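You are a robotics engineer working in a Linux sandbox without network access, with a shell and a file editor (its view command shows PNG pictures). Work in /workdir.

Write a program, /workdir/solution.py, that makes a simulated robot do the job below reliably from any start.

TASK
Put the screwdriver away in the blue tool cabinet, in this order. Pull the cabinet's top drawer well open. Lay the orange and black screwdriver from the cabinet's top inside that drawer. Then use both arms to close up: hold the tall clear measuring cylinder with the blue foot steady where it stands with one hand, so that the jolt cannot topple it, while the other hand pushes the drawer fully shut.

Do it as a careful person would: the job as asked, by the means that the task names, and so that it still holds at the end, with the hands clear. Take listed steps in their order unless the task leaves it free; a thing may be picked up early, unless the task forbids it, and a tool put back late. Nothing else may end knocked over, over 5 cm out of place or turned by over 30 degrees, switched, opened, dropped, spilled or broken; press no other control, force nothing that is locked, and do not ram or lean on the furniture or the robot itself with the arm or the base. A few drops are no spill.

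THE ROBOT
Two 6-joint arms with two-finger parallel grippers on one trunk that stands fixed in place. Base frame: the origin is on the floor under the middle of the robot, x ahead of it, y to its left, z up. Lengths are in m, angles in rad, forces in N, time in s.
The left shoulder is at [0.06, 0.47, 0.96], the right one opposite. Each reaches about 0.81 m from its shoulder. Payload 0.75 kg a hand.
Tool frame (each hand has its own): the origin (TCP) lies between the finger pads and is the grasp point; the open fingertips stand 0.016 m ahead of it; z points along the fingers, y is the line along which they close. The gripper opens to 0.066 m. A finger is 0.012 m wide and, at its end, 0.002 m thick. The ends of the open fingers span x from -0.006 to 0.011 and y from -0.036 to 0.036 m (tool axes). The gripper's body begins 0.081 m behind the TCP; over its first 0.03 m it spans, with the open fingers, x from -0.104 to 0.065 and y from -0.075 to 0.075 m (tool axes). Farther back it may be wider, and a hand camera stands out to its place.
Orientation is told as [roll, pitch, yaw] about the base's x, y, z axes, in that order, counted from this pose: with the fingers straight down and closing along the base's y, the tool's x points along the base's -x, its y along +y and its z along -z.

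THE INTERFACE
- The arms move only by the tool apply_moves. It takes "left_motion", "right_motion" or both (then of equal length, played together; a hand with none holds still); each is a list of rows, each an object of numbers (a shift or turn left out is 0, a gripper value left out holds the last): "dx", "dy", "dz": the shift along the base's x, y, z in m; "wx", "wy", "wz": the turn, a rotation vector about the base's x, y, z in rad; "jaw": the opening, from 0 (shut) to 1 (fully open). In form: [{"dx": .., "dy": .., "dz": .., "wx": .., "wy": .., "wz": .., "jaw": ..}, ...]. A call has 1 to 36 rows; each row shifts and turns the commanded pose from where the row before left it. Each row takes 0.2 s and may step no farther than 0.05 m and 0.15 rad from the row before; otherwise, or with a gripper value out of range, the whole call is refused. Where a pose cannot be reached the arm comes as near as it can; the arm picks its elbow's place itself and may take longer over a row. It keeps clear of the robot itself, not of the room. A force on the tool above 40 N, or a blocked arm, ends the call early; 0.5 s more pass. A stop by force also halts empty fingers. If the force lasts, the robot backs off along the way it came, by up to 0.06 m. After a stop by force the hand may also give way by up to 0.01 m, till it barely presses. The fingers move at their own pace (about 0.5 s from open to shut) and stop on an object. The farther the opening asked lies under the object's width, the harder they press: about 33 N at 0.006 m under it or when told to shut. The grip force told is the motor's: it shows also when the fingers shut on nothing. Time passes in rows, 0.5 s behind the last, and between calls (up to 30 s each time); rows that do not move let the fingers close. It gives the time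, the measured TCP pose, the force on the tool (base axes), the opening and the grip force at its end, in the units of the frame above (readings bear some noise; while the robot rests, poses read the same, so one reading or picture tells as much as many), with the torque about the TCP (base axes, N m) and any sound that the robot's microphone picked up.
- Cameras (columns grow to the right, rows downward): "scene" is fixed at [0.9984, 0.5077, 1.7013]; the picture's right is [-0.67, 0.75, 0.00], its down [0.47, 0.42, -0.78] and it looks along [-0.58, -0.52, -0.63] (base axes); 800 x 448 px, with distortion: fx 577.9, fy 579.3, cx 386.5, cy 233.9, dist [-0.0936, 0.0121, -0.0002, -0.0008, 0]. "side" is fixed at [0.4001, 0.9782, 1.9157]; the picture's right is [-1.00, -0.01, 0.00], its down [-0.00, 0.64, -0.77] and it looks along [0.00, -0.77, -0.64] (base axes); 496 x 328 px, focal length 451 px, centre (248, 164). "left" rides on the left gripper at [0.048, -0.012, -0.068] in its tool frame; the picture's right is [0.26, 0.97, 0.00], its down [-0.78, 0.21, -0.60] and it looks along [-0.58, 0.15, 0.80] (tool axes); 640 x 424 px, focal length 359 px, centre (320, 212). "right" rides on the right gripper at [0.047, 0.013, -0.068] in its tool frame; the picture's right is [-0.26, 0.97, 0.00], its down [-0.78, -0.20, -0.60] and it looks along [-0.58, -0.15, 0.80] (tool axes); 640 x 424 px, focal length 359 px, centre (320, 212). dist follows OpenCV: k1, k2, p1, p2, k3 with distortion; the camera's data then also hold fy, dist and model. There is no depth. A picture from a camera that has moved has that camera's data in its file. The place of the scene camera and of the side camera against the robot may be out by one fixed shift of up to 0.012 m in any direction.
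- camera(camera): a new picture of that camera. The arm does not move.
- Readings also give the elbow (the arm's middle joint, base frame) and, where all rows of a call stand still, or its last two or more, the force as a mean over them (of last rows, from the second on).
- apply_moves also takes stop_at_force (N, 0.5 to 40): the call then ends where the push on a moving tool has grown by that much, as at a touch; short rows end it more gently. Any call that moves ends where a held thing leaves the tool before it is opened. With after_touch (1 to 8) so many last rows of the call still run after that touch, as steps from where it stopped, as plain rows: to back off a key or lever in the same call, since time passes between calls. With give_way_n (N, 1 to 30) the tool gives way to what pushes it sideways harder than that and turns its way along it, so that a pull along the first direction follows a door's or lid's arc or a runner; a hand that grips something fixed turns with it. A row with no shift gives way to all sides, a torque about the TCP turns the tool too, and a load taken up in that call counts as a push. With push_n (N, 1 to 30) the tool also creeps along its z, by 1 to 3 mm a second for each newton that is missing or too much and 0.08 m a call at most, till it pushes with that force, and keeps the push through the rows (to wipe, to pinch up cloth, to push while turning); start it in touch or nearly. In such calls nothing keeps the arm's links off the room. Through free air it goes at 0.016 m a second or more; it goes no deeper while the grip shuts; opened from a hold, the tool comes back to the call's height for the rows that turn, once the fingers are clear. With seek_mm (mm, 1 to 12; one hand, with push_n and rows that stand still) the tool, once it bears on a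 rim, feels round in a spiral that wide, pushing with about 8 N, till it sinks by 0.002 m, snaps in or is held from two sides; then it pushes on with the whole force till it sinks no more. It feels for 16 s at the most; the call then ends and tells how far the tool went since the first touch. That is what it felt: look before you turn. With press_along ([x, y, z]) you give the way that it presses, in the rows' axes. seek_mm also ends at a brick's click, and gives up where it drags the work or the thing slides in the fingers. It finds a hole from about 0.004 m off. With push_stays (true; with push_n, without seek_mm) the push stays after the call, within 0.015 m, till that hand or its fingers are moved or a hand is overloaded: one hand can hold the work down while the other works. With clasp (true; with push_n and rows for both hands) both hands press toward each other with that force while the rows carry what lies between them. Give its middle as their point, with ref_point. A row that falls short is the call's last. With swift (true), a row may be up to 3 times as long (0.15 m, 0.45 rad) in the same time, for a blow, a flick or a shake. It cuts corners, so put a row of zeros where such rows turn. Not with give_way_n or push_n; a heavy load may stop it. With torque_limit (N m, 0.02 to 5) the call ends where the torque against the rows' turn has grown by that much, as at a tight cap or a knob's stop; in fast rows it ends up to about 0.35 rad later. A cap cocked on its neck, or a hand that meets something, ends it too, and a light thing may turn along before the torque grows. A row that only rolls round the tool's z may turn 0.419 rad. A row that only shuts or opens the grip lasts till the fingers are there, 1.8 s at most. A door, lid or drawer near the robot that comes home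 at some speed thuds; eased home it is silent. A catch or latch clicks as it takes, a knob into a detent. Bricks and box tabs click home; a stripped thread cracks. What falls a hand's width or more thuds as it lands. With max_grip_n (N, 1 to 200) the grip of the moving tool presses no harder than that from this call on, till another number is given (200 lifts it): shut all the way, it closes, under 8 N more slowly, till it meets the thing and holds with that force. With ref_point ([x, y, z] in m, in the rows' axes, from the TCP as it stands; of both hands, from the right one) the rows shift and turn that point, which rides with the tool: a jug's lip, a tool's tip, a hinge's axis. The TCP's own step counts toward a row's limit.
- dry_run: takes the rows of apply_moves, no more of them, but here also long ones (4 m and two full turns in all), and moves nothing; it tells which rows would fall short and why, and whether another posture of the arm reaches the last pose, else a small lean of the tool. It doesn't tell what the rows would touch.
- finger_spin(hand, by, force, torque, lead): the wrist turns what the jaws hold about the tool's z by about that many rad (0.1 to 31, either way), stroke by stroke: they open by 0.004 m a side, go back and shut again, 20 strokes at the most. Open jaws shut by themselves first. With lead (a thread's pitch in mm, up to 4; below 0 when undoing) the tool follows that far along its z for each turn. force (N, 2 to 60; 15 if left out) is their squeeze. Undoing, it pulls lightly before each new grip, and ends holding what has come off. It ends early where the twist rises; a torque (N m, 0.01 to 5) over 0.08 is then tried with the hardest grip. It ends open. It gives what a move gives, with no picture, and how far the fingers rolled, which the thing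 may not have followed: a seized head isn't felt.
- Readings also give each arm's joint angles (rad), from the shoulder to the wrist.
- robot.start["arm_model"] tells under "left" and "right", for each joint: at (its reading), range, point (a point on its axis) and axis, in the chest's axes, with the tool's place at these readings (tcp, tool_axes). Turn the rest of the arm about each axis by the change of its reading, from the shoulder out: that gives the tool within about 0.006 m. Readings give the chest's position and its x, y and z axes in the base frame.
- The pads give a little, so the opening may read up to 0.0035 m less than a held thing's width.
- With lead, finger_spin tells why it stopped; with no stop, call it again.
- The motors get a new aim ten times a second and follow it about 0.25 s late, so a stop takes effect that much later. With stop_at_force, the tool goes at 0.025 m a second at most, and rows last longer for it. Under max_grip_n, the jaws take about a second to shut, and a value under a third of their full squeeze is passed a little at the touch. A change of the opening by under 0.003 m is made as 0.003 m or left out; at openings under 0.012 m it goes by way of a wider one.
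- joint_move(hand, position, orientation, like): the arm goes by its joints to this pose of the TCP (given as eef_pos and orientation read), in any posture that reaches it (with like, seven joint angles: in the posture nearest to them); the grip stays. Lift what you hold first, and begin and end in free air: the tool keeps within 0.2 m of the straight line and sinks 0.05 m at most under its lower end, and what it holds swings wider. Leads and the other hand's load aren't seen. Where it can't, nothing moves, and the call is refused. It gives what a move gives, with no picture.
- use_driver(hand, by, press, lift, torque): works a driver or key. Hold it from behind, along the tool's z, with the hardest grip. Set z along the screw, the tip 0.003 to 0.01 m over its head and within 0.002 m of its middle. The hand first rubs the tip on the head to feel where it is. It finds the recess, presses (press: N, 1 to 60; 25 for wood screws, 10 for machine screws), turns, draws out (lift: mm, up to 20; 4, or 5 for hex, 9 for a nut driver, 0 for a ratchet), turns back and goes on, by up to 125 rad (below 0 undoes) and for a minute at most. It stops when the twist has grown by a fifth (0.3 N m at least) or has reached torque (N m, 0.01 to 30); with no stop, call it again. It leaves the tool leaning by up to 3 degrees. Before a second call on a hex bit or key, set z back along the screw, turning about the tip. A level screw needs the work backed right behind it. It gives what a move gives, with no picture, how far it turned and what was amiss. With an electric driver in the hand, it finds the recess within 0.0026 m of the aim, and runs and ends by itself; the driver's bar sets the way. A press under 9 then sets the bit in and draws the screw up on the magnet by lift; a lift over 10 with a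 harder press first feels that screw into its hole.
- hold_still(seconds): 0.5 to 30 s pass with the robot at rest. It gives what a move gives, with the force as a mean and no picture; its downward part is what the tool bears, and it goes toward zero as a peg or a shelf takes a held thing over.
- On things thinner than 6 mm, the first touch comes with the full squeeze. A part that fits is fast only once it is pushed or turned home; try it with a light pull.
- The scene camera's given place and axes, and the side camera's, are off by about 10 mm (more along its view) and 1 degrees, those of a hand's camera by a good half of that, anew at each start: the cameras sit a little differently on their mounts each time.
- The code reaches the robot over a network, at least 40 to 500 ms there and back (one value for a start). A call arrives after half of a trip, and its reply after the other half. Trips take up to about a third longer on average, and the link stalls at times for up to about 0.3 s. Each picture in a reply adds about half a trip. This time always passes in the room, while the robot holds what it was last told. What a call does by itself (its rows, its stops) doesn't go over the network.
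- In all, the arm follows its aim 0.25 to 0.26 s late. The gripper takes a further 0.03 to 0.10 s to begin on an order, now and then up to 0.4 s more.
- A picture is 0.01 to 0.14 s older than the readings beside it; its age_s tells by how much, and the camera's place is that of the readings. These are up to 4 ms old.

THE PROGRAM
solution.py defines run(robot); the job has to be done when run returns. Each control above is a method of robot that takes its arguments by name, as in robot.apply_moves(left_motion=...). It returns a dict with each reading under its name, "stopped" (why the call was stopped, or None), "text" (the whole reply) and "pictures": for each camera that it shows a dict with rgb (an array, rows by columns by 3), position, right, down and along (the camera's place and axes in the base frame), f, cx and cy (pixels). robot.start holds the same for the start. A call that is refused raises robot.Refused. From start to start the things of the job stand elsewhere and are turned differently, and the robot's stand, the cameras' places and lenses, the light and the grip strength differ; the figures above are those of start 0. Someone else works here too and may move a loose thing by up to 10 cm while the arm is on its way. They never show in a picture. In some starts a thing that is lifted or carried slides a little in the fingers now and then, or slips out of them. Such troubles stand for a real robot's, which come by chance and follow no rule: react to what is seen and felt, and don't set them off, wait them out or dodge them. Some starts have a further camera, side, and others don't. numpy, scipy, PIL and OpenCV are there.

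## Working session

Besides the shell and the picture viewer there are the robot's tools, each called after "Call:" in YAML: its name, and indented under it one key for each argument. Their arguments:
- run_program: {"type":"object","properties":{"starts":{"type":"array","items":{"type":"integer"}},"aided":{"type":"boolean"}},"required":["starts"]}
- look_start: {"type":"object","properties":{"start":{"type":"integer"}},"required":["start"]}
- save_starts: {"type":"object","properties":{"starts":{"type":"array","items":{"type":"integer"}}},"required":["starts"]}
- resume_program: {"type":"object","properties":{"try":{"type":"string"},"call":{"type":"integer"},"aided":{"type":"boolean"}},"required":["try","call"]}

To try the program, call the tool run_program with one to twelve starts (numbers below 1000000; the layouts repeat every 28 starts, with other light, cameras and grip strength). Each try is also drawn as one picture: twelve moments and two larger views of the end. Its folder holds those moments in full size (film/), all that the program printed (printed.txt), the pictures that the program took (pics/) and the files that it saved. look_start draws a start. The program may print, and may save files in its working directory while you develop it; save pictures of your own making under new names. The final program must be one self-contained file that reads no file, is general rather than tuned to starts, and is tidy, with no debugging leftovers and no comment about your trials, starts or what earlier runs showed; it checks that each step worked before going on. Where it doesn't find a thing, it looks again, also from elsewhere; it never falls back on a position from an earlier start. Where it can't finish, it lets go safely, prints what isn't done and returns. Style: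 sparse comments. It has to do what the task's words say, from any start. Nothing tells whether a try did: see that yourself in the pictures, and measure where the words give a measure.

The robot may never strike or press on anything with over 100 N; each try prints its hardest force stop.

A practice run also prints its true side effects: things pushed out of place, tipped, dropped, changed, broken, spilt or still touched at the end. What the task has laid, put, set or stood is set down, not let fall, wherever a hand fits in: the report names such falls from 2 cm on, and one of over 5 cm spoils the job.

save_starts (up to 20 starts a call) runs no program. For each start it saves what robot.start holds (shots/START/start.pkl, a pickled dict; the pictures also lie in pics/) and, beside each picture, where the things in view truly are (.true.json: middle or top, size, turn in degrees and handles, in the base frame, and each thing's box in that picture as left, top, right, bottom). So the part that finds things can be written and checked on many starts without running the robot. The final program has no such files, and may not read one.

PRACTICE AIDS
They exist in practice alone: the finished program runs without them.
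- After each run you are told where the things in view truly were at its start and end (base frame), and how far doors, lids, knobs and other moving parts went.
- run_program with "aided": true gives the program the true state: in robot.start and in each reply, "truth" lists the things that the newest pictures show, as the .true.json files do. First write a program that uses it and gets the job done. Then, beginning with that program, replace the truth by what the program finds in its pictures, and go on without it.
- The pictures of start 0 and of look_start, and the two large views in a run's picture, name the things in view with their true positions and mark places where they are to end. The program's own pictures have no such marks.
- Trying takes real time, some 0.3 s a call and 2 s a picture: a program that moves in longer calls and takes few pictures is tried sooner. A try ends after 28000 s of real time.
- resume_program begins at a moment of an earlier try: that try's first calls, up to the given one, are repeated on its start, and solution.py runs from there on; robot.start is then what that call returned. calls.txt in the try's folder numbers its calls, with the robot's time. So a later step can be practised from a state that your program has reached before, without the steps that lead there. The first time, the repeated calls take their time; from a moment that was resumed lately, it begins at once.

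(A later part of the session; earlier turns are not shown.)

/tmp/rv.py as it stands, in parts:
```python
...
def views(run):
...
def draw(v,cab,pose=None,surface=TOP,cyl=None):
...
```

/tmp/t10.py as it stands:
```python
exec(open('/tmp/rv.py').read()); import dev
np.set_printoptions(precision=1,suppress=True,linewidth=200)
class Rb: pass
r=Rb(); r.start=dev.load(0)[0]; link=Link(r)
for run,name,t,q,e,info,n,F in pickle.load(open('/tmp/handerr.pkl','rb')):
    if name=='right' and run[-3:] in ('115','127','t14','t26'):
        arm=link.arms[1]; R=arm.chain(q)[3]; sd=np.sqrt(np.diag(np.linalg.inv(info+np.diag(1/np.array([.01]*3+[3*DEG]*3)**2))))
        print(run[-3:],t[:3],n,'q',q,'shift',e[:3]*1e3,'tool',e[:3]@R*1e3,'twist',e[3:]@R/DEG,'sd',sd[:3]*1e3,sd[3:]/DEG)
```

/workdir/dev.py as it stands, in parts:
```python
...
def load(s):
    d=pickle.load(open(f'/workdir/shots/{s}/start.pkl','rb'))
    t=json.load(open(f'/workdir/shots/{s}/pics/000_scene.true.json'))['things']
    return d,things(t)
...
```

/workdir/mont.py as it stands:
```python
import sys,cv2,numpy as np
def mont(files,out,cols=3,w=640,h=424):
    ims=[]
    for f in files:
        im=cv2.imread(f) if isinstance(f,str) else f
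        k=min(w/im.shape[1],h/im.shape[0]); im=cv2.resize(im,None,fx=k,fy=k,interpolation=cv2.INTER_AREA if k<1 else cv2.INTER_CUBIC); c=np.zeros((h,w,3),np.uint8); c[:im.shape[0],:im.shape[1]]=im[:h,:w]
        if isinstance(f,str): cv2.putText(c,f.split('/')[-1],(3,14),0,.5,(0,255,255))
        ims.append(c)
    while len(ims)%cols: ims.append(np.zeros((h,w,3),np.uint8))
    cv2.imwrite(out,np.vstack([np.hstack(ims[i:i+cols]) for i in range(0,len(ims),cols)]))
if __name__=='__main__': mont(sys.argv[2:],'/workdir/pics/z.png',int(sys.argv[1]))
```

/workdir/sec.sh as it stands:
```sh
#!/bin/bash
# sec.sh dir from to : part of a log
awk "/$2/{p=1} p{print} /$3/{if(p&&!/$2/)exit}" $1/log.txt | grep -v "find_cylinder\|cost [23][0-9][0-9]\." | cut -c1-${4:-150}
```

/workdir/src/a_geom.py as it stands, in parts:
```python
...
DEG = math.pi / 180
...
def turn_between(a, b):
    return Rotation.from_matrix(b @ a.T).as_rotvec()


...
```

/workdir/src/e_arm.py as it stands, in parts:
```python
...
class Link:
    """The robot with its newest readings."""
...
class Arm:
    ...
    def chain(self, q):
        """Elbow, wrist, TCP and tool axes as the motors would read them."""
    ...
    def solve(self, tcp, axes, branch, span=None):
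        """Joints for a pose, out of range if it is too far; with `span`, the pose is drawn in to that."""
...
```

```bash
cd /workdir && python3 /tmp/t10.py | head -120
```

```text
t14 010 138 q [ 0.5 -0.2  1.1  0.   1.7  0. ] shift [ 2.5 -1.4 -4.2] tool [ 0.8 -2.4  4.4] twist [ 0.7  2.5 -1.9] sd [2.  3.1 3.7] [0.3 0.4 0.3]
t14 032 51 q [ 0.4  0.5  1.1 -0.1  0.7 -2. ] shift [-0.9 -3.1 -6.5] tool [-0.7  6.6  2.9] twist [-2.2 -0.3 -2.4] sd [8.4 8.7 5.6] [0.6 0.6 1.5]
t14 036 38 q [ 0.4  0.7  0.9 -0.1  0.7 -1.9] shift [-2.2 -2.2 -5.6] tool [-2.   6.   1.3] twist [-2.6  0.1 -2.2] sd [9.6 9.6 9. ] [0.9 0.9 2.9]
t14 040 48 q [ 0.4  0.7  0.7 -0.1  0.9 -2. ] shift [-1.1 -3.5 -7.2] tool [-1.   7.5  2.9] twist [-2.2 -0.4 -2.3] sd [8.5 8.7 5.6] [0.6 0.6 1.2]
t14 046 44 q [ 0.4  0.5  1.1 -0.1  0.6 -2. ] shift [-2.  -2.2 -5.3] tool [-1.8  5.6  1.4] twist [-2.6  0.  -2.2] sd [8.7 9.3 7.9] [0.9 0.6 2. ]
t14 050 38 q [ 0.3  0.8  0.8 -0.   0.7 -2.1] shift [-1.9 -1.9 -5.4] tool [-2.   5.5  1.5] twist [-2.7  0.  -2.1] sd [9.6 9.6 9. ] [0.9 0.9 2.9]
t14 060 37 q [ 0.3  0.9  0.5 -0.   0.9 -2.1] shift [-2.6 -2.3 -5.2] tool [-1.9  5.9  0.6] twist [-2.7 -0.1 -2.3] sd [8.8 9.4 8.2] [1.  0.7 1.8]
t14 066 43 q [ 0.4  0.5  1.1 -0.2  0.6 -1.9] shift [-1.9 -3.  -6.2] tool [-1.2  6.9  1.7] twist [-2.6  0.3 -2. ] sd [8.7 9.4 8.1] [0.9 0.6 1.9]
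t14 070 38 q [ 0.4  0.8  0.8 -0.2  0.7 -1.9] shift [-3.3 -3.3 -6.7] tool [-1.8  8.   0.7] twist [-2.5  0.2 -2.1] sd [9.6 9.6 9. ] [0.9 0.9 2.9]
t14 080 36 q [ 0.4  0.9  0.5 -0.1  0.8 -1.9] shift [-2.8 -2.8 -5.8] tool [-1.6  6.8  0.5] twist [-2.6  0.1 -2.2] sd [8.6 9.4 8.4] [1.  0.7 1.8]
t14 086 41 q [ 0.4  0.5  1.1 -0.2  0.6 -1.9] shift [-2.4 -3.3 -6.3] tool [-1.3  7.3  1.3] twist [-2.5  0.2 -2. ] sd [8.8 9.4 8.1] [0.9 0.6 1.9]
t14 090 38 q [ 0.4  0.8  0.8 -0.2  0.7 -1.9] shift [-2.8 -2.8 -6.3] tool [-1.8  7.2  1.1] twist [-2.5  0.3 -2.1] sd [9.6 9.6 9. ] [0.9 0.9 2.9]
t14 120 125 q [-0.  -0.1  2.2  2.6  0.6  0.5] shift [7.5 6.7 5.6] tool [ 5.3 -4.4  9.2] twist [ 2.2  2.1 -2.4] sd [3.3 3.2 2.4] [0.3 0.3 0.4]
t14 124 98 q [0.  0.1 2.  2.6 0.5 0.5] shift [2.1 1.5 4.6] tool [ 4.6 -1.1  2.2] twist [ 2.   2.4 -2.4] sd [4.6 6.2 4.7] [0.4 0.4 0.5]
t26 010 148 q [ 0.5 -0.2  1.1 -0.   1.6  0. ] shift [-2.1  1.7 -1.5] tool [1.6 2.5 0.8] twist [-2.7  0.6  1.4] sd [2.  3.4 3.9] [0.3 0.4 0.3]
t26 032 78 q [ 0.6  0.5  1.  -0.3  0.9 -1.3] shift [ 2.7 -7.  -2.4] tool [7.1 2.4 2.3] twist [-1.7 -1.7  3.5] sd [7.9 7.8 6. ] [0.6 0.6 0.6]
t26 036 71 q [ 0.6  0.7  0.8 -0.3  0.9 -1.3] shift [ 1.7 -7.3 -3.9] tool [6.7 4.2 2.8] twist [-1.5 -2.   3.5] sd [8.  7.9 4. ] [0.5 0.5 0.7]
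t26 066 117 q [ 0.5 -0.   2.1 -2.5  0.7 -0.6] shift [  4.7 -16.2  -0.3] tool [-1.4 16.6  2.2] twist [-3.4 -0.1  3.3] sd [3.5 4.  2.6] [0.3 0.3 0.5]
t26 070 92 q [ 0.5  0.2  1.9 -2.6  0.5 -0.5] shift [  4.6 -10.1   3.5] tool [ 3.  11.   2.6] twist [-3.5 -0.1  3.2] sd [4.9 7.5 3.7] [0.4 0.3 0.6]
115 010 127 q [ 0.4 -0.2  1.1  0.   1.7 -0. ] shift [3.3 4.4 5. ] tool [-6.6  2.6 -2.2] twist [ 3.2 -2.6 -1.1] sd [2.2 3.7 4.4] [0.3 0.4 0.4]
115 030 17 q [0.5 0.5 0.9 0.4 1.1 2.8] shift [ 2.2 -2.1  9.5] tool [ 6.2  1.2 -7.7] twist [-0.4  0.1 -1.3] sd [8.1 8.1 3.9] [2.4 2.4 0.9]
115 034 22 q [0.5 0.6 0.6 0.3 1.4 3. ] shift [ 2.5 -2.5  5.2] tool [ 3.7  2.5 -4.5] twist [-1.6  0.1 -0.9] sd [8.7 8.7 6.3] [2.3 2.3 0.7]
115 040 17 q [0.5 0.6 0.9 0.4 1.1 2.8] shift [ 2.1 -2.1  7.9] tool [ 5.3  1.  -6.5] twist [-0.4 -0.2 -1.1] sd [8.1 8.1 3.8] [2.4 2.4 0.9]
115 044 22 q [0.4 0.6 0.6 0.4 1.4 2.9] shift [ 2.5 -2.5  5.3] tool [ 3.8  2.2 -4.6] twist [-1.7  0.1 -0.8] sd [8.7 8.7 6.3] [2.3 2.3 0.7]
115 050 16 q [0.5 0.6 0.9 0.4 1.1 2.8] shift [ 2.4 -2.4  9.9] tool [ 6.5  1.1 -8.1] twist [-0.6  0.1 -1.1] sd [8.1 8.1 3.9] [2.4 2.4 0.9]
115 054 23 q [0.4 0.6 0.6 0.4 1.4 2.9] shift [ 2.5 -2.5  4.9] tool [ 3.5  2.4 -4.3] twist [-1.6  0.2 -0.8] sd [8.7 8.7 6.2] [2.3 2.3 0.7]
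115 060 63 q [ 0.6  0.5  1.   0.   1.  -0.1] shift [-7.   3.  -0.2] tool [ 2.9  6.8 -1.9] twist [ 2.6 -3.2 -3.9] sd [7.4 7.2 8.5] [0.9 0.8 0.4]
115 064 71 q [ 0.6  0.5  0.7  0.   1.3 -0.1] shift [-6.2  4.3  1.1] tool [ 1.   7.2 -2.1] twist [ 3.1 -2.9 -2.8] sd [5.8 7.  5.4] [0.6 0.6 0.4]
115 070 16 q [0.4 0.5 0.9 0.4 1.1 2.9] shift [ 2.8 -2.8  7.4] tool [ 5.3  2.4 -6.1] twist [-0.2  0.2 -1.2] sd [8.2 8.2 3.9] [2.4 2.4 1.1]
115 090 16 q [0.5 0.5 0.9 0.3 1.1 2.9] shift [ 2.9 -2.9  8.3] tool [ 5.7  2.4 -6.9] twist [-0.3  0.4 -1.2] sd [8.2 8.2 3.9] [2.4 2.4 1. ]
115 123 69 q [ 0.3  0.2  1.9 -2.7  0.6 -0.3] shift [ -7.8   6.6 -14.6] tool [-14.7  -6.2  -8. ] twist [ 5.7 -1.4 -2.9] sd [9.3 9.1 4.6] [0.5 0.4 0.8]
115 127 37 q [ 0.2  0.4  1.6 -2.6  0.5 -0.4] shift [-11.4   9.2 -14.3] tool [-14.4  -8.3 -12. ] twist [ 5.2 -1.3 -2.8] sd [8.8 8.8 4.9] [0.5 0.4 0.8]
127 010 157 q [ 0.6 -0.2  1.1  0.   1.6 -0. ] shift [-1.4  4.   0.8] tool [-1.2  4.1 -0.2] twist [-3.8 -0.8  0.8] sd [1.9 3.6 4.2] [0.3 0.4 0.3]
127 032 76 q [ 0.7  0.5  1.  -0.3  1.1  0.5] shift [ 3.4 -3.  -2.2] tool [-0.6 -3.9  3.2] twist [-2.9  1.   2.9] sd [5.6 6.2 4.4] [0.4 0.5 0.3]
127 036 67 q [ 0.7  0.7  0.9 -0.3  1.   0.4] shift [ 4.6 -3.9 -0.1] tool [-2.3 -5.2  2.1] twist [-2.9  1.1  3.1] sd [6.2 6.5 4.8] [0.3 0.5 0.4]
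127 053 29 q [ 0.9  0.6  0.9 -0.1  1.  -0. ] shift [-0.2 -0.7 -1.9] tool [ 1.7 -0.1  1.1] twist [-0.5  0.2  2.1] sd [9.2 8.9 6. ] [1.3 1.1 0.9]
127 065 158 q [0.2 0.  2.1 2.6 0.6 0.4] shift [  6.5 -19.3   2. ] tool [ 0.8 20.1 -3.7] twist [-4.   0.2  3.5] sd [3.1 3.2 1.7] [0.3 0.4 0.3]
127 069 130 q [0.3 0.2 1.9 2.6 0.5 0.4] shift [  6.9 -19.6   1.5] tool [ 0.9 20.5 -3.6] twist [-3.6  0.2  3.7] sd [3.1 3.1 2.1] [0.3 0.4 0.4]
```

```bash
cd /workdir && cat > /tmp/t11.py <<'EOF'
exec(open('/tmp/rv.py').read()); import dev
np.set_printoptions(precision=2,suppress=True,linewidth=200)
class Rb: pass
r=Rb(); r.start=dev.load(0)[0]; link=Link(r)
D=pickle.load(open('/tmp/handerr.pkl','rb'))
def jac(arm,q):
    _,_,p,R=arm.chain(q); cols=[]
    for e in np.eye(6):
        _,_,p2,R2=arm.chain(q+1e-6*e); cols.append(np.r_[p2-p,turn_between(R,R2)]/1e-6)
    return np.array(cols).T,R
groups={}
for run,name,t,q,e,info,n,F in D:
    if n<30: continue
    groups.setdefault((run,name),[]).append((t,q,e,info,n))
tot=[0,0,0]
for (run,name),rows in groups.items():
    arm=link.arms[name=='right']
    res=[]
    for model in (0,1):
        A=np.zeros((12,12)); b=np.zeros(12); items=[]
        for t,q,e,info,n in rows:
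            Jq,R=jac(arm,q); Z=np.zeros((3,3))
            M=np.block([[np.eye(3),Z],[Z,R]])
            H=np.c_[Jq*model,M]
            noise=np.diag(np.array([.0015]*3+[.3*DEG]*3)**2)
            W=np.linalg.inv(np.eye(6)+info@noise)@info
            A+=H.T@W@H; b+=H.T@W@e; items.append((H,W,e))
        prior=np.diag(1/np.array([2*DEG]*6+([.002]*3+[.3*DEG]*3 if model else [.006]*3+[3*DEG]*3))**2)
        x=np.linalg.solve(A+prior,b); chi=[(e-H@x)@W@(e-H@x) for H,W,e in items]; res.append((x,chi))
        tot[model]+=sum(chi)
    tot[2]+=len(rows)
    print(run[5:],name,len(rows),'const %.0f'%sum(res[0][1]),'joint %.0f'%sum(res[1][1]),'off',res[1][0][:6]/DEG, res[1][0][6:9]*1e3)
print(tot)
EOF
python3 /tmp/t11.py
```

```text
010_start0 left 1 const 0 joint 1 off [-0.38 -0.46  0.76 -1.21 -0.26  0.67] [-0.07  0.31 -0.41]
010_start0 right 5 const 7 joint 2 off [-0.18 -0.08  0.2   0.61 -0.42  0.04] [0.04 0.33 0.37]
011_start10 left 1 const 0 joint 0 off [ 0.54  0.29  0.18 -2.05  0.82 -2.16] [ 0.02 -0.02  0.17]
011_start10 right 5 const 41 joint 6 off [ 0.28  0.83 -1.15 -0.62  1.14  0.33] [ 1.51 -0.31  0.38]
011_start14 left 1 const 0 joint 0 off [-0.1   0.42  0.07  0.99  0.32  1.19] [0.1  0.01 0.11]
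011_start14 right 14 const 591 joint 4 off [ 0.27  1.12 -1.24 -0.72  2.35 -1.66] [1.72 0.08 0.23]
011_start16 left 4 const 577 joint 4 off [ 2.22 -0.04 -0.06 -6.8   1.61 -0.6 ] [0.06 0.68 0.44]
011_start16 right 3 const 49 joint 1 off [ 1.25  1.23 -1.15 -3.41  0.58 -1.55] [0.38 0.45 0.33]
011_start2 left 1 const 0 joint 0 off [-0.11  0.01  0.43  0.12 -0.65  0.57] [-0.02  0.11 -0.32]
011_start2 right 5 const 130 joint 3 off [ 0.   -0.57  0.49  0.77 -1.97  1.81] [-1.65 -0.48 -1.07]
011_start26 left 1 const 0 joint 1 off [ 0.51  0.23 -0.21  1.4  -0.81 -0.64] [-0.05 -0.2  -0.08]
011_start26 right 5 const 126 joint 2 off [-1.08  0.15 -0.37  3.27  0.9   0.74] [ 0.24 -0.79 -0.72]
011_start9 left 3 const 22 joint 1 off [ 0.23 -0.49  0.45 -0.99 -0.77  0.21] [-0.31  0.54 -0.65]
011_start9 right 3 const 4 joint 0 off [-0.22 -0.1   0.14  0.94 -0.82  4.43] [-0.22  0.22 -0.27]
012_start114 left 1 const 0 joint 0 off [-0.15  0.17  0.2   0.06 -0.15  0.51] [ 0.03  0.04 -0.09]
012_start114 right 5 const 81 joint 3 off [ 0.08 -0.21  0.21  0.55 -2.18  2.2 ] [-1.39  0.31 -0.2 ]
012_start115 left 1 const 0 joint 1 off [-0.09 -0.12  0.31 -2.33 -0.44 -1.11] [-0.    0.13 -0.24]
012_start115 right 5 const 108 joint 8 off [ 1.43 -0.43  0.54 -3.53 -2.62 -0.78] [-3.33  1.64 -1.41]
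012_start122 left 1 const 0 joint 0 off [ 0.62 -0.37  0.68 -2.09  0.08 -1.96] [-0.11  0.18 -0.29]
012_start122 right 3 const 10 joint 1 off [ 0.18  0.97 -1.2  -0.68  0.94  0.35] [ 0.5   0.27 -0.5 ]
012_start124 left 1 const 0 joint 0 off [-1.34 -0.03 -0.19  0.3  -0.62  2.9 ] [ 0.15  0.14 -0.08]
012_start124 right 4 const 8 joint 3 off [ 0.4   0.09 -0.41 -0.17 -0.22  1.96] [-0.05  0.18 -0.52]
012_start127 left 1 const 0 joint 1 off [ 0.07  0.77 -0.19  3.23  1.58  1.68] [ 0.11 -0.18  0.56]
012_start127 right 5 const 107 joint 4 off [-1.35 -0.36  0.4   4.15 -0.63  0.1 ] [ 1.56 -0.83  0.04]
012_start136 left 1 const 0 joint 0 off [ 0.81  0.06  0.36 -0.55  0.45 -1.5 ] [-0.06  0.02 -0.02]
012_start136 right 6 const 15 joint 4 off [ 0.12  0.36 -0.57 -0.26  0.7   0.16] [ 2.05  0.27 -0.03]
[np.float64(1876.1787755241328), np.float64(51.18878890044728), 86]
```

```bash
cd /workdir && for r in runs/012_start127 runs/012_start136 runs/012_start115; do echo == $r; ./sec.sh $r '>> push_drawer' '<< push_drawer' 170; done; grep -h "STOP\|REFUSED" runs/01[12]_*/log.txt | cut -c1-200; grep -l push_n exp/*.py
```

```text
== runs/012_start127
>> push_drawer
 77 t 103.5 apply l n 2 [0.3759, 0.3173, 0.9208] F [-9.1, 2.7, 8.9] w 0.0104 0.1 
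        miss [ 3.4 -0.2  2.9] deg 0.5  q [-0.15  0.24  2.78  0.57 -1.37 -1.65]
 78 t 110.5 apply l n32 [0.6003, 0.0938, 0.9167] F [-15.1, 10.4, 5.4] w 0.0104 0.0  HEARD click
        miss [-1.5  0.6 -0.9] deg 0.6 touch q [-0.56  0.73  1.6   0.24 -0.66 -1.76]
 79 t 111.5 apply l n 2 [0.601, 0.0927, 0.9166] F [-26.3, 18.6, 7.1] w 0.0104 0.7 
 80 t 113.1 apply l n 5 [0.5625, 0.1279, 0.9077] F [13.1, -9.2, -10.2] w 0.0104 0.0 
        miss [-2.6  0.7 -8.3] deg 1.3  q [-0.54  0.63  1.84  0.26 -0.78 -1.74]
<< push_drawer None
== runs/012_start136
>> push_drawer
 78 t 111.2 apply l n 2 [0.3014, 0.2316, 0.9182] F [-3.7, 7.3, 5.7] w 0.0092 0.0 
        miss [ 3.2 -3.7  3.4] deg 0.8  q [-0.78  0.14  2.86 -0.   -1.27 -1.53]
 79 t 118.3 apply l n32 [0.521, 0.0141, 0.9131] F [-9.8, 11.4, 3.9] w 0.0092 0.1  HEARD click
        miss [-0.4  2.9 -1.7] deg 0.7 touch q [-0.78  0.68  1.65 -0.   -0.58 -1.52]
 80 t 119.3 apply l n 2 [0.5221, 0.0132, 0.9129] F [-8.3, 10.2, 3.3] w 0.0092 0.1 
 81 t 120.3 apply l n 2 [0.5234, 0.0119, 0.9133] F [-10.8, 10.3, 4.2] w 0.0092 0.0 
 82 t 121.3 apply l n 2 [0.5243, 0.0102, 0.9129] F [-9.9, 12.0, 3.9] w 0.0092 0.0 
 83 t 122.3 apply l n 2 [0.5251, 0.0093, 0.9143] F [-11.4, 12.2, 4.2] w 0.0092 0.1 
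 84 t 123.3 apply l n 2 [0.5264, 0.0078, 0.9134] F [-12.9, 12.9, 4.6] w 0.0092 0.1 
 85 t 124.3 apply l n 2 [0.5268, 0.0075, 0.9133] F [-25.0, 24.9, 7.5] w 0.0092 0.1 
 86 t 125.9 apply l n 5 [0.4866, 0.0467, 0.9072] F [9.9, -10.4, -9.5] w 0.0092 0.1 
        miss [-4.7  4.5 -5.8] deg 1.2  q [-0.78  0.58  1.87 -0.   -0.67 -1.51]
<< push_drawer None
== runs/012_start115
>> push_drawer
137 t 208.5 apply l n 2 [0.3357, 0.1983, 0.9167] F [-5.5, 5.4, 6.1] w 0.0095 0.2 
        miss [ 3.1 -3.3  3.8] deg 0.8  q [-0.78  0.27  2.7   0.   -1.29  1.59]
138 t 215.5 apply l n32 [0.5584, -0.018, 0.9128] F [-12.7, 12.0, 5.8] w 0.0095 0.0 
        miss [-1.1  3.3 -0.5] deg 0.8 touch q [-0.78  0.82  1.4   0.01 -0.52  1.58]
139 t 216.5 apply l n 2 [0.5604, -0.0197, 0.9117] F [-13.1, 12.7, 4.5] w 0.0095 0.1  HEARD click
140 t 217.6 apply l n 2 [0.562, -0.0208, 0.9114] F [-14.3, 13.4, 5.2] w 0.0095 0.1 
141 t 218.6 apply l n 2 [0.5639, -0.0209, 0.9113] F [-13.6, 13.1, 4.3] w 0.0095 0.2 
142 t 219.6 apply l n 2 [0.5657, -0.0225, 0.9121] F [-14.2, 12.6, 5.3] w 0.0095 0.1 
143 t 220.6 apply l n 2 [0.5668, -0.0238, 0.9113] F [-14.2, 14.1, 5.0] w 0.0095 0.0 
144 t 221.7 apply l n 2 [0.5684, -0.0251, 0.911] F [-13.4, 13.7, 4.7] w 0.0095 0.2 
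145 t 222.7 apply l n 2 [0.57, -0.0265, 0.9112] F [-14.0, 12.5, 5.4] w 0.0095 0.1 
146 t 224.0 apply l n 2 [0.5707, -0.0273, 0.9112] F [-5.6, 6.2, 2.5] w 0.0094 0.1 STOP stopped in row 2 (left hand): the force on the tool passed its limit at 40 N (the r
147 t 225.6 apply l n 5 [0.5337, 0.0084, 0.9022] F [12.1, -12.5, -8.8] w 0.0095 0.1 
        miss [-0.8  0.6 -8.1] deg 0.6  q [-0.77  0.75  1.59 -0.01 -0.62  1.59]
<< push_drawer None
REFUSED joint_move left it found no way there; nothing moved
 87 t 139.8 apply l n 3 [0.5589, -0.0335, 0.9144] F [-2.0, 0.4, 0.7] w 0.0109 1.0 STOP stopped in row 3 (left hand): the force on the tool passed its limit at 40 N (the readings are from after the 
 74 t  85.2 apply r n 8 [0.7575, -0.2199, 0.9909] F [15.0, 6.7, 3.8] w 0.0333 0.0 STOP stopped in row 1 (right hand): the force on the tool passed its limit at 40 N (the readings are from after the
REFUSED joint_move left it found no way there; nothing moved
REFUSED joint_move left it found no way there; nothing moved
REFUSED joint_move left it found no way there; nothing moved
145 t 170.2 apply l n 3 [0.5229, 0.0034, 0.9145] F [-3.5, 5.2, 2.2] w 0.0098 0.6 STOP stopped in row 3 (left hand): the force on the tool passed its limit at 40 N (the readings are from after the 
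 49 t  69.0 apply r n 8 [0.3523, 0.0671, 0.9373] F [-2.7, -8.1, -2.1] w 0.0 21.4 STOP stopped in row 6 (right hand): the held thing left the tool; the commanded pose is now the measured one
113 t 148.6 apply l n 3 [0.5424, 0.16, 0.9168] F [-6.6, 4.4, 2.5] w 0.0101 0.5 STOP stopped in row 3 (left hand): the force on the tool passed its limit at 40 N (the readings are from after the 
REFUSED joint_move left it found no way there; nothing moved
146 t 224.0 apply l n 2 [0.5707, -0.0273, 0.9112] F [-5.6, 6.2, 2.5] w 0.0094 0.1 STOP stopped in row 2 (left hand): the force on the tool passed its limit at 40 N (the readings are from after the 
REFUSED joint_move left it found no way there; nothing moved
 15 t  26.4 apply l n 8 [0.6155, 0.0639, 0.9192] F [-8.1, 7.4, 1.0] w 0.0655 0.1 STOP stopped in row 8 (left hand): the force on the tool passed its limit at 42 N (the readings are from after the 
 43 t  62.8 apply r n 3 [0.5602, -0.032, 1.0539] F [-11.6, -13.0, -6.9] w 0.0325 19.9 STOP stopped in row 3 (right hand): the force on the tool passed its limit at 40 N (the readings are from after th
 42 t  64.3 apply r n 3 [0.5676, -0.0342, 1.0565] F [1.2, 2.1, 3.0] w 0.006 0.1 STOP stopped in row 3 (right hand): the force on the tool passed its limit at 40 N (the readings are from after the
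```

```bash
cd /workdir && ./sec.sh runs/012_start136 '>> pick_driver' '<< lay_driver' 190 | head -70;  ./sec.sh runs/012_start127 '>> open_drawer' '<< open_drawer' 190 | head -50
```

```text
>> pick_driver
 38 t  56.2 apply r n 7 [0.6015, -0.0527, 0.981] F [-27.1, -21.5, -6.6] w 0.042 0.0 
        miss [-1.   0.3  1.7] deg 0.7 touch q [ 0.67  0.83  0.68 -0.07  0.97  0.14]
 39 t  57.6 apply r n 4 [0.6021, -0.0524, 0.9802] F [0.1, 0.9, 6.9] w 0.0421 0.0 
        sink from 6.0 to 5.2
 40 t  60.2 apply r n 8 [0.6046, -0.0559, 0.9799] F [-23.0, -19.4, 0.5] w 0.0051 32.7 
 41 t  62.6 apply r n 9 [0.5916, -0.0583, 1.0258] F [-1.2, -1.6, -11.3] w 0.0051 33.1 
        miss [-4.2  3.4 -2.7] deg 1.2  q [ 0.67  0.8   0.57 -0.05  1.12  0.11]
<< pick_driver True
>> lay_driver
 42 t  64.3 apply r n 3 [0.5676, -0.0342, 1.0565] F [1.2, 2.1, 3.0] w 0.006 0.1 STOP stopped in row 3 (right hand): the force on the tool passed its limit at 40 N (the readings are from afte
 43 t  67.2 apply r n11 [0.4074, 0.0295, 1.0334] F [14.1, 27.6, 4.4] w 0.006 0.0 
 44 t  68.4 apply r n 3 [0.3737, 0.0134, 1.019] F [9.0, 22.2, 1.8] w 0.006 0.0 
 45 t  69.4 apply r n 1 [0.3721, 0.0165, 1.0218] F [-9.2, -24.9, -7.6] w 0.006 0.1 
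        miss [-1.2  1.5  0.9] deg 0.6  q [ 1.2   0.62  0.91 -0.62  1.38  1.25]
 46 t  72.4 apply r n12 [0.3737, 0.0146, 0.8848] F [2.3, 5.8, 5.5] w 0.006 0.0 
        miss [ 0.3 -0.8 -0.2] deg 0.4  q [ 1.2   0.72  1.21 -0.72  1.08  1.52]
 47 t  73.8 apply r n 4 [0.374, 0.0134, 0.8697] F [-8.3, -20.9, 5.1] w 0.0057 0.1 
        sink from 20.8 to 5.2
 48 t  76.4 apply r n 6 [0.3742, 0.0125, 0.8705] F [-2.1, -5.5, 1.0] w 0.0279 0.0 
 49 t  78.2 apply r n 6 [0.3625, 0.0153, 0.9174] F [-0.1, -2.7, -8.6] w 0.0281 0.0 
        miss [0.4 1.8 1.1] deg 0.3  q [ 1.22  0.68  1.15 -0.69  1.18  1.45]
 50 t  80.0 apply r n 6 [0.362, 0.0155, 1.0221] F [-0.5, -1.5, -8.9] w 0.0281 0.1 
        miss [-0.9  0.5  1.4] deg 0.2  q [ 1.22  0.63  0.9  -0.64  1.43  1.25]
<< lay_driver True
>> open_drawer
    plan_pull left cost 1.5 [ 0.064  0.024  0.175 -0.713 -1.   ] tcp [0.613 0.071 0.912]
 11 t  20.4 joint l n 0 [0.5852, 0.1396, 1.0695] F [2.7, -1.2, 7.5] w 0.0661 0.1 
 12 t  22.1 joint l n 0 [0.5792, 0.1152, 0.9252] F [3.3, -3.8, 6.5] w 0.0661 0.1 
 13 t  23.0 joint l n 0 [0.5757, 0.1094, 0.9245] F [2.6, -1.4, 5.3] w 0.0661 0.1 
 14 t  24.0 apply l n 2 [0.5879, 0.0943, 0.9232] F [-14.4, 11.1, 4.4] w 0.0661 0.0 
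        miss [2.  0.3 2.7] deg 0.4  q [-0.58  0.69  1.66  0.2  -0.69 -1.72]
 15 t  26.4 apply l n 8 [0.6155, 0.0639, 0.9192] F [-8.1, 7.4, 1.0] w 0.0655 0.1 STOP stopped in row 8 (left hand): the force on the tool passed its limit at 42 N (the readings are from afte
        miss [-3.9  1.5 -2. ] deg 0.5  q [-0.6   0.8   1.45  0.22 -0.58 -1.76]
 16 t  28.0 apply l n 3 [0.616, 0.0626, 0.9291] F [-2.5, 1.7, 2.8] w 0.026 20.2 
 17 t  33.2 apply l n23 [0.398, 0.281, 0.9278] F [13.4, -5.6, -2.2] w 0.0249 19.7 
        miss [ 4.3  2.6 -1.8] deg 0.9 touch q [-0.31  0.25  2.68  0.41 -1.3  -1.68]
 18 t  34.9 apply l n 4 [0.3935, 0.2796, 0.925] F [7.2, 0.1, -11.4] w 0.0658 0.0 
 19 t  36.5 apply l n 5 [0.3569, 0.3139, 0.9165] F [8.7, -3.8, -15.3] w 0.0658 0.1 
        miss [-0.3 -0.2 -7.4] deg 1.0  q [-0.16  0.24  2.83  0.57 -1.4  -1.63]
 20 t  38.2 joint l n 0 [0.4128, 0.4473, 0.9622] F [0.0, -0.4, -14.3] w 0.0658 0.0 
 21 t  40.5 joint l n 0 [0.4858, 0.2341, 1.293] F [-5.5, 4.1, -10.9] w 0.0658 0.0 
 22 t  42.4 joint l n 0 [0.3635, 0.2656, 1.2869] F [-5.1, 4.1, -14.1] w 0.0658 0.1 
    measure_opening 0.31175918053089763
<< open_drawer None
```

```bash
cd /workdir && ./sec.sh runs/012_start115 '<< open_drawer' '>> close_up' 170 | grep -v "miss\|joint r\|joint l" | head -120
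```

```text
<< open_drawer None
    find_driver [ 0.628 -0.069] yaw 45.6 z 0.96 m 1.92
    plan_lay right cost 0.3 [0.094 0.073 1.237 0.014] tcp [ 0.465 -0.029  0.872]
>> approach_driver
 25 t  42.9 apply r n 3 [0.3665, -0.3286, 1.2693] F [3.0, 0.7, 2.6] w 0.066 0.0 
 27 t  46.7 apply r n 1 [0.5809, -0.1363, 1.0601] F [25.5, 12.9, 8.7] w 0.066 0.1 
    error 030_right [ 7.3 -1.1  1.7] [ 1.8 -2.8 -0.7]
    find_driver [ 0.626 -0.058] yaw -140.0 z 0.96 m 1.03
 31 t  49.9 apply r n 7 [0.5752, -0.1479, 1.138] F [-27.2, -12.1, -16.4] w 0.066 0.1 
<< approach_driver None
    error 034_right [10.  -3.8  1.1] [ 0.1 -2.8 -0.4]
    find_driver [ 0.629 -0.069] yaw 45.9 z 0.96 m 1.36
    plan_lay right cost 0.3 [0.097 0.071 1.33  0.017] tcp [ 0.467 -0.025  0.872]
>> approach_driver
 35 t  52.8 apply r n 3 [0.5755, -0.1481, 1.1384] F [-21.8, -9.9, -12.8] w 0.066 0.0 
 37 t  54.9 apply r n 1 [0.579, -0.1326, 1.0606] F [20.4, 10.3, 3.7] w 0.066 0.1 
    error 040_right [ 7.3 -1.2  3. ] [ 1.1 -2.6 -0.5]
    find_driver [ 0.626 -0.058] yaw -140.0 z 0.96 m 1.09
 41 t  58.1 apply r n 7 [0.5742, -0.1447, 1.1363] F [-27.1, -12.0, -15.4] w 0.066 0.1 
<< approach_driver None
    error 044_right [ 9.5 -3.3  2.5] [-0.2 -2.6 -0.3]
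    find_driver [ 0.629 -0.069] yaw 45.9 z 0.96 m 1.23
    plan_lay right cost 0.3 [0.099 0.071 1.333 0.019] tcp [ 0.465 -0.026  0.872]
>> approach_driver
 45 t  61.7 apply r n 3 [0.5745, -0.145, 1.1368] F [-21.5, -9.6, -11.6] w 0.066 0.1 
 47 t  63.8 apply r n 1 [0.5788, -0.1354, 1.0594] F [18.4, 8.0, 3.0] w 0.066 0.1 
    error 050_right [ 7.1 -1.   4. ] [ 0.9 -2.3 -0.7]
    find_driver [ 0.627 -0.058] yaw -140.3 z 0.96 m 1.12
 51 t  67.1 apply r n 7 [0.573, -0.1475, 1.1366] F [-27.2, -11.6, -15.2] w 0.066 0.0 
<< approach_driver None
    error 054_right [ 9.1 -3.   3.5] [-0.4 -2.3 -0.5]
    find_driver [ 0.628 -0.056] yaw -140.0 z 0.96 m 1.01
    plan_lay right cost 0.3 [ 0.073  0.065 -2.283 -0.013] tcp [ 0.48  -0.036  0.87 ]
>> approach_driver
 55 t  70.8 apply r n 3 [0.5732, -0.1478, 1.1372] F [-20.6, -9.4, -12.7] w 0.066 0.0 
 57 t  74.6 apply r n 1 [0.555, -0.1046, 1.0522] F [21.8, 15.8, 6.6] w 0.066 0.1 
    error 060_right [-0.8  7.5 -1. ] [ 1.8 -3.  -3.8]
    find_driver [ 0.625 -0.072] yaw 45.6 z 0.96 m 2.36
 61 t  77.9 apply r n 7 [0.5457, -0.1125, 1.1286] F [-22.6, -17.1, -15.3] w 0.066 0.0 
<< approach_driver None
    error 064_right [-1.8  8.  -0.9] [ 3.1 -2.7 -3.2]
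    find_driver [ 0.627 -0.071] yaw 45.9 z 0.96 m 2.62
    plan_lay right cost 0.3 [0.095 0.071 1.211 0.017] tcp [ 0.465 -0.029  0.872]
>> approach_driver
 65 t  80.7 apply r n 3 [0.5457, -0.1123, 1.1291] F [-18.3, -13.6, -11.6] w 0.066 0.0 
 67 t  84.5 apply r n 1 [0.5855, -0.1486, 1.0663] F [-0.4, -0.3, -7.9] w 0.066 0.1 
    find_driver [ 0.629 -0.068] yaw 45.6 z 0.96 m 1.12
 71 t  87.8 apply r n 7 [0.6063, -0.1127, 1.014] F [-25.0, -13.8, -7.6] w 0.066 0.0 
    find_driver [ 0.629 -0.068] yaw 45.9 z 0.96 m 1.37
 75 t  90.0 apply r n 1 [0.605, -0.1121, 1.014] F [27.4, 15.2, 3.2] w 0.066 0.1 
<< approach_driver right cost 1.6 [-0.016 -0.638  0.21   3.142  0.005  0.036] tcp [ 0.616 -0.083  0.98 ]
    plan_lay right cost 0.3 [0.094 0.07  1.211 0.018] tcp [ 0.467 -0.028  0.872]
>> pick_driver
 76 t  92.2 apply r n 7 [0.6174, -0.0905, 0.985] F [-26.3, -16.3, -5.4] w 0.066 0.1 
 77 t  93.6 apply r n 4 [0.6178, -0.0909, 0.9773] F [-17.4, -9.5, -0.8] w 0.066 0.1 
        sink from 8.3 to 0.5
 78 t 115.4 apply r n 8 [0.6164, -0.0878, 0.9768] F [1.5, 0.8, 7.4] w 0.0386 31.8 
 79 t 117.6 apply r n 6 [0.6141, -0.0844, 0.9778] F [-24.5, -12.4, -4.1] w 0.0655 0.1 
 80 t 119.5 apply r n 6 [0.6086, -0.0967, 1.0257] F [-2.8, -1.1, -8.9] w 0.0658 0.2 
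 81 t 120.5 apply r n 2 [0.6093, -0.097, 1.0448] F [-27.9, -14.9, -10.3] w 0.0658 0.1 
<< pick_driver False
    find_driver [ 0.627 -0.068] yaw 44.1 z 0.96 m 1.17
    plan_lay right cost 0.3 [0.095 0.072 1.231 0.014] tcp [ 0.464 -0.031  0.872]
>> approach_driver
 85 t 123.9 apply r n 3 [0.6096, -0.0972, 1.0451] F [-21.4, -10.8, -8.4] w 0.0658 0.1 
 87 t 126.0 apply r n 1 [0.5849, -0.1475, 1.0658] F [-22.5, -10.3, -10.1] w 0.0658 0.1 
    find_driver [ 0.629 -0.068] yaw 45.3 z 0.96 m 1.12
 91 t 129.3 apply r n 7 [0.604, -0.1116, 1.0151] F [-24.2, -11.9, -5.5] w 0.0658 0.0 
    find_driver [ 0.629 -0.069] yaw 45.6 z 0.96 m 1.35
 95 t 131.5 apply r n 1 [0.6045, -0.1172, 1.014] F [-22.9, -11.9, -8.1] w 0.0658 0.1 
<< approach_driver right cost 1.6 [-0.02  -0.628  0.208  3.142  0.005  0.034] tcp [ 0.613 -0.086  0.98 ]
    plan_lay right cost 0.3 [0.095 0.072 1.231 0.014] tcp [ 0.464 -0.031  0.872]
>> pick_driver
 96 t 133.6 apply r n 7 [0.617, -0.094, 0.9842] F [-27.5, -15.9, -6.6] w 0.0658 0.1 
 97 t 135.1 apply r n 4 [0.6167, -0.0934, 0.9778] F [-26.4, -14.1, -3.8] w 0.0658 0.1 
        sink from 6.8 to 0.5
 98 t 156.5 apply r n 8 [0.6142, -0.0897, 0.9769] F [-10.6, -4.4, 2.4] w 0.0384 31.7 
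 99 t 158.7 apply r n 8 [0.6089, -0.099, 1.0234] F [1.3, 0.2, -8.9] w 0.0331 33.0 
<< pick_driver True
>> lay_driver
100 t 160.6 apply r n 4 [0.6011, -0.0858, 1.0557] F [31.5, 17.7, 9.0] w 0.0331 33.1 
101 t 162.0 apply r n 4 [0.5427, -0.0667, 1.046] F [24.9, 16.5, 5.9] w 0.0331 32.7 
102 t 163.6 apply r n 5 [0.4633, -0.0371, 1.0238] F [19.3, 15.7, 2.4] w 0.0331 32.6 
103 t 164.4 apply r n 1 [0.4667, -0.0418, 1.022] F [17.2, 14.8, 1.3] w 0.0331 33.3 
104 t 167.5 apply r n12 [0.4642, -0.0414, 0.8882] F [3.4, 3.2, 5.3] w 0.0331 33.2 
105 t 168.9 apply r n 4 [0.4638, -0.0422, 0.8743] F [-15.7, -14.4, 6.0] w 0.033 33.1 
        sink from 22.3 to 8.5
106 t 171.1 apply r n 6 [0.465, -0.0436, 0.8694] F [-10.9, -9.2, 4.1] w 0.0547 0.0 
107 t 172.9 apply r n 6 [0.4613, -0.0561, 0.912] F [7.2, 7.4, -6.4] w 0.055 0.0 
108 t 174.8 apply r n 6 [0.4642, -0.057, 1.0266] F [-0.6, -1.5, -9.5] w 0.055 0.1 
<< lay_driver True
    find_driver [ 0.464 -0.013] yaw 60.0 z 0.852 m 1.62
>> close_up
```

```bash
cd /workdir && cat > /tmp/t12.py <<'EOF'
exec(open('/tmp/rv.py').read())
tags,get,cab=views('runs/012_start115')
print(tags)
ims=[]
for t in ('030_right','054_right','060_right'):
    v=get(t); im=draw(v,cab,(0.628,-0.070,45.6*DEG)); o=np.clip((v.orange-.17)/.06,-1,1)
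    ims.append(np.vstack([im,cv2.cvtColor(((o+1)*127).astype(np.uint8),cv2.COLOR_GRAY2BGR)]))
cv2.imwrite('pics/z.png',cv2.resize(np.hstack(ims),None,fx=.7,fy=.7,interpolation=cv2.INTER_AREA))
EOF
python3 /tmp/t12.py
```

```text
['002_left', '004_right', '005_scene', '006_side', '009_left', '010_right', '021_scene', '022_side', '023_scene', '024_side', '028_scene', '029_side', '030_right', '032_scene', '033_side', '034_right', '038_scene', '039_side', '040_right', '042_scene', '043_side', '044_right', '048_scene', '049_side', '050_right', '052_scene', '053_side', '054_right', '058_scene', '059_side', '060_right', '062_scene', '063_side', '064_right', '068_scene', '069_side', '070_right', '072_scene', '073_side', '074_right', '082_scene', '083_side', '084_right', '088_scene', '089_side', '090_right', '092_scene', '093_side', '094_right', '109_scene', '110_side', '111_right', '113_scene', '114_side', '115_scene', '116_side', '121_scene', '122_side', '123_right', '125_scene', '126_side', '127_right', '148_scene', '149_side', '156_scene', '157_side']
```

View /workdir/pics/z.png

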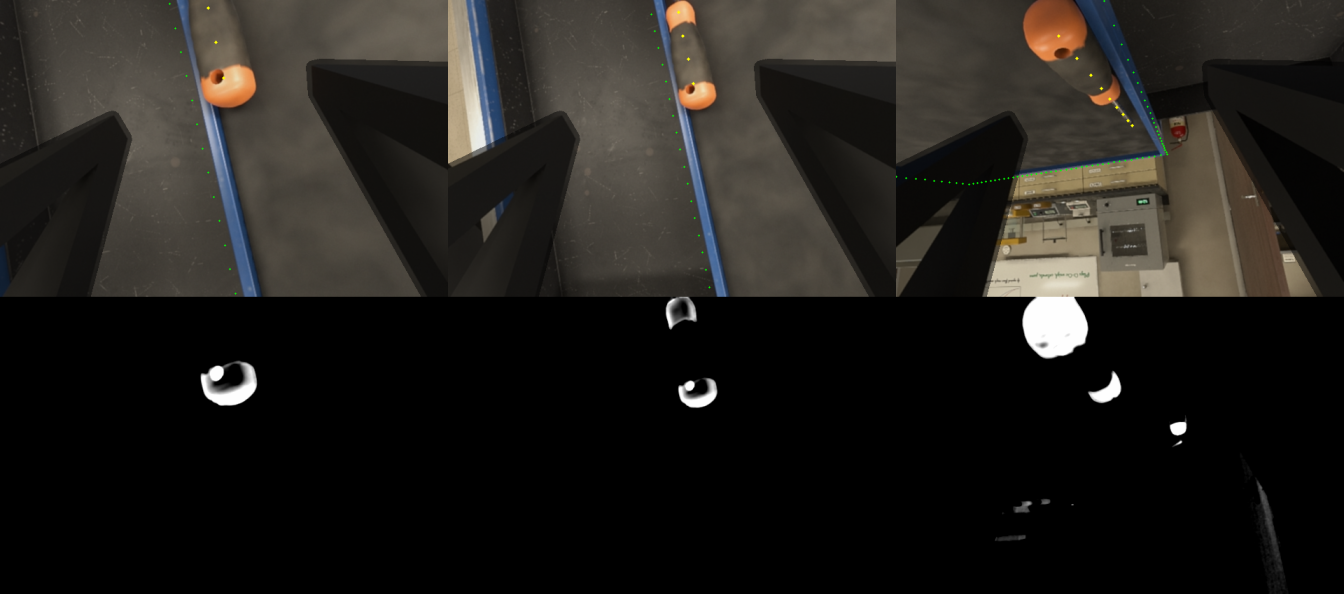

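```bash
cd /workdir && cat > /tmp/t12.py <<'EOF'
exec(open('/tmp/rv.py').read())
tags,get,cab=views('runs/012_start115')
v=get('030_right')
for y in range(90,155,6): print(y,[tuple(int(c) for c in v.rgb[y,x]) for x in (325,340,355)], v.orange[y,[325,340,355]])
EOF
python3 /tmp/t12.py; cat testfind.py; cat /tmp/t1.py; cat dev.py
```

```text
90 [(123, 110, 91), (121, 98, 77), (84, 73, 60)] [0.053 0.104 0.06 ]
96 [(192, 138, 98), (238, 185, 130), (122, 82, 56)] [0.151 0.123 0.18 ]
102 [(234, 184, 129), (234, 193, 142), (235, 150, 86)] [0.116 0.091 0.212]
108 [(234, 187, 132), (234, 205, 159), (236, 151, 88)] [0.109 0.064 0.209]
114 [(235, 190, 137), (237, 212, 168), (235, 152, 88)] [0.1   0.055 0.204]
120 [(234, 188, 135), (235, 196, 147), (234, 152, 89)] [0.104 0.086 0.205]
126 [(234, 181, 126), (233, 175, 118), (233, 142, 77)] [0.122 0.137 0.232]
132 [(233, 166, 110), (233, 147, 82), (221, 127, 63)] [0.159 0.216 0.261]
138 [(233, 145, 80), (220, 122, 57), (212, 119, 60)] [0.223 0.274 0.267]
144 [(213, 117, 55), (204, 109, 49), (58, 42, 33)] [0.278 0.289 0.148]
150 [(180, 98, 53), (133, 75, 44), (52, 47, 41)] [0.278 0.264 0.043]
import pickle,sys,time
exec(''.join(open(f'src/{f}.py').read() for f in('a_geom','b_view','c_cab','d_find')))
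from mont import mont
H=pickle.load(open('handviews.pkl','rb'))
def mk(h):
    v=View(h[2]); v.__dict__.update(h[3]); v.free=h[4].astype(np.float32)/255; return v
def ontop(cab):
    def f(p):
        q=cab.to_own(p); return (q[:,0]<FACE+.01)&(q[:,0]>BACK)&(abs(q[:,1])<HALF_WIDTH)
    return f
if __name__=='__main__':
  S=[];C=[]
  for i,h in enumerate(H):
    v=mk(h); T=h[6]; cab=Cabinet(*h[5]); p=np.array(T['sd']['handles'][0]); yaw=T['sd']['yaw']*DEG; c=np.array(T['cy']['centre']); c[2]=TOP
    pose,s=find_driver([v],TOP,ontop(cab)); cy,sc=find_cylinder([v],cab)
    if pose is not None: S.append((s,i,*((pose[:2]-p[:2])@rot_z(yaw)[:2,:2]*1000),wrap(pose[2]-yaw)/DEG))
    if cy is not None: C.append((sc,i,*((cy[:2]-c[:2])@rot_z(bearing(c-v.place))[:2,:2]*1000),np.linalg.norm(v.place-c)*100))
  for X in (S,C):
    print(' | '.join(f'{x[0]:.2f} #{x[1]} {x[2]:.0f} {x[3]:.0f} {x[4]:.0f}' for x in sorted(X)));print()
import sys; sys.path.insert(0,'/workdir')
from testplan import *
f=lambda g:f'{g.arm.name[0]} {g.cost:4.1f} s {g.choice[0]:.3f} a {g.choice[1]/DEG:3.0f} b {g.choice[2]/DEG:3.0f} f {g.choice[3]:.0f} d {g.choice[4]*1000:4.1f}'
def go(w):
    out=''; t0=time.time()
    for k in range(3):
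        cost,g,surface,l=plan_transfer(w,k<2)
        if not g: return False,out+' NONE'
        out+=f(g)+f' lay {l.cost:.1f}'
        if surface!=TOP: return True,out+f' {time.time()-t0:.1f}s'
        p=w.driver.pose; h=w.cabinet.to_base([*l.choice[:2],0]); out+=f' top moved {math.dist(h[:2],p[:2]):.2f} turn {wrap(l.choice[2]-p[2])/DEG:.0f} tilt {l.choice[3]/DEG:.0f} -> '
        w.driver=Sighting(np.r_[h[:2],l.choice[2]],TOP,1)
if __name__=='__main__':
  for s in range(28):
    w,arms=setup(s); w.opening=WIDE_OPEN
    print(f'{s:2d}',go(w)[1])
import numpy as np, cv2, pickle, json
def load(s):
    d=pickle.load(open(f'/workdir/shots/{s}/start.pkl','rb'))
    t=json.load(open(f'/workdir/shots/{s}/pics/000_scene.true.json'))['things']
    return d,things(t)
def things(t):
    return dict(dr=[x for x in t if 'drawer' in x['name']][0],sd=[x for x in t if 'screw' in x['name']][0],cy=[x for x in t if 'cyl' in x['name']][0])
def proj(p,P):
    P=np.asarray(P,float); R=np.array([p['right'],p['down'],p['along']])
    q=(P-np.array(p['position']))@R.T
    x=q[...,0]/q[...,2]; y=q[...,1]/q[...,2]
    if 'dist' in p:
        k1,k2,p1,p2,k3=p['dist']; r2=x*x+y*y; g=1+k1*r2+k2*r2**2+k3*r2**3
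        x,y=x*g+2*p1*x*y+p2*(r2+2*x*x), y*g+p1*(r2+2*y*y)+2*p2*x*y
    return np.stack([p['cx']+p['f']*x,p['cy']+p.get('fy',p['f'])*y],-1)
def cab(T):
    h=np.array(T['dr']['handles'][0]); a=np.array(T['dr']['axis']); a/=np.linalg.norm(a); u=np.array([-a[1],a[0],0])
    h=h-a*T['dr']['now']
    return h,a,u
def rect(p,o,e1,e2,r1,r2,res):
    A,B=np.meshgrid(np.arange(r1[0],r1[1],res),np.arange(r2[0],r2[1],res))
    uv=proj(p,o+A[...,None]*e1+B[...,None]*e2).astype(np.float32)
    return cv2.remap(np.ascontiguousarray(p['rgb'][...,::-1]),uv[...,0],uv[...,1],cv2.INTER_LINEAR)
def grid(im,r1,r2,res,step=0.1):
    for v in np.arange(np.ceil(r1[0]/step)*step,r1[1],step):
        x=int(round((v-r1[0])/res)); cv2.line(im,(x,0),(x,im.shape[0]),(0,200,200),1); cv2.putText(im,f'{v:.2f}',(x+2,12),0,.4,(0,255,255))
    for v in np.arange(np.ceil(r2[0]/step)*step,r2[1],step):
        y=int(round((v-r2[0])/res)); cv2.line(im,(0,y),(im.shape[1],y),(0,200,200),1); cv2.putText(im,f'{v:.2f}',(2,y-2),0,.4,(0,255,255))
    return im
```

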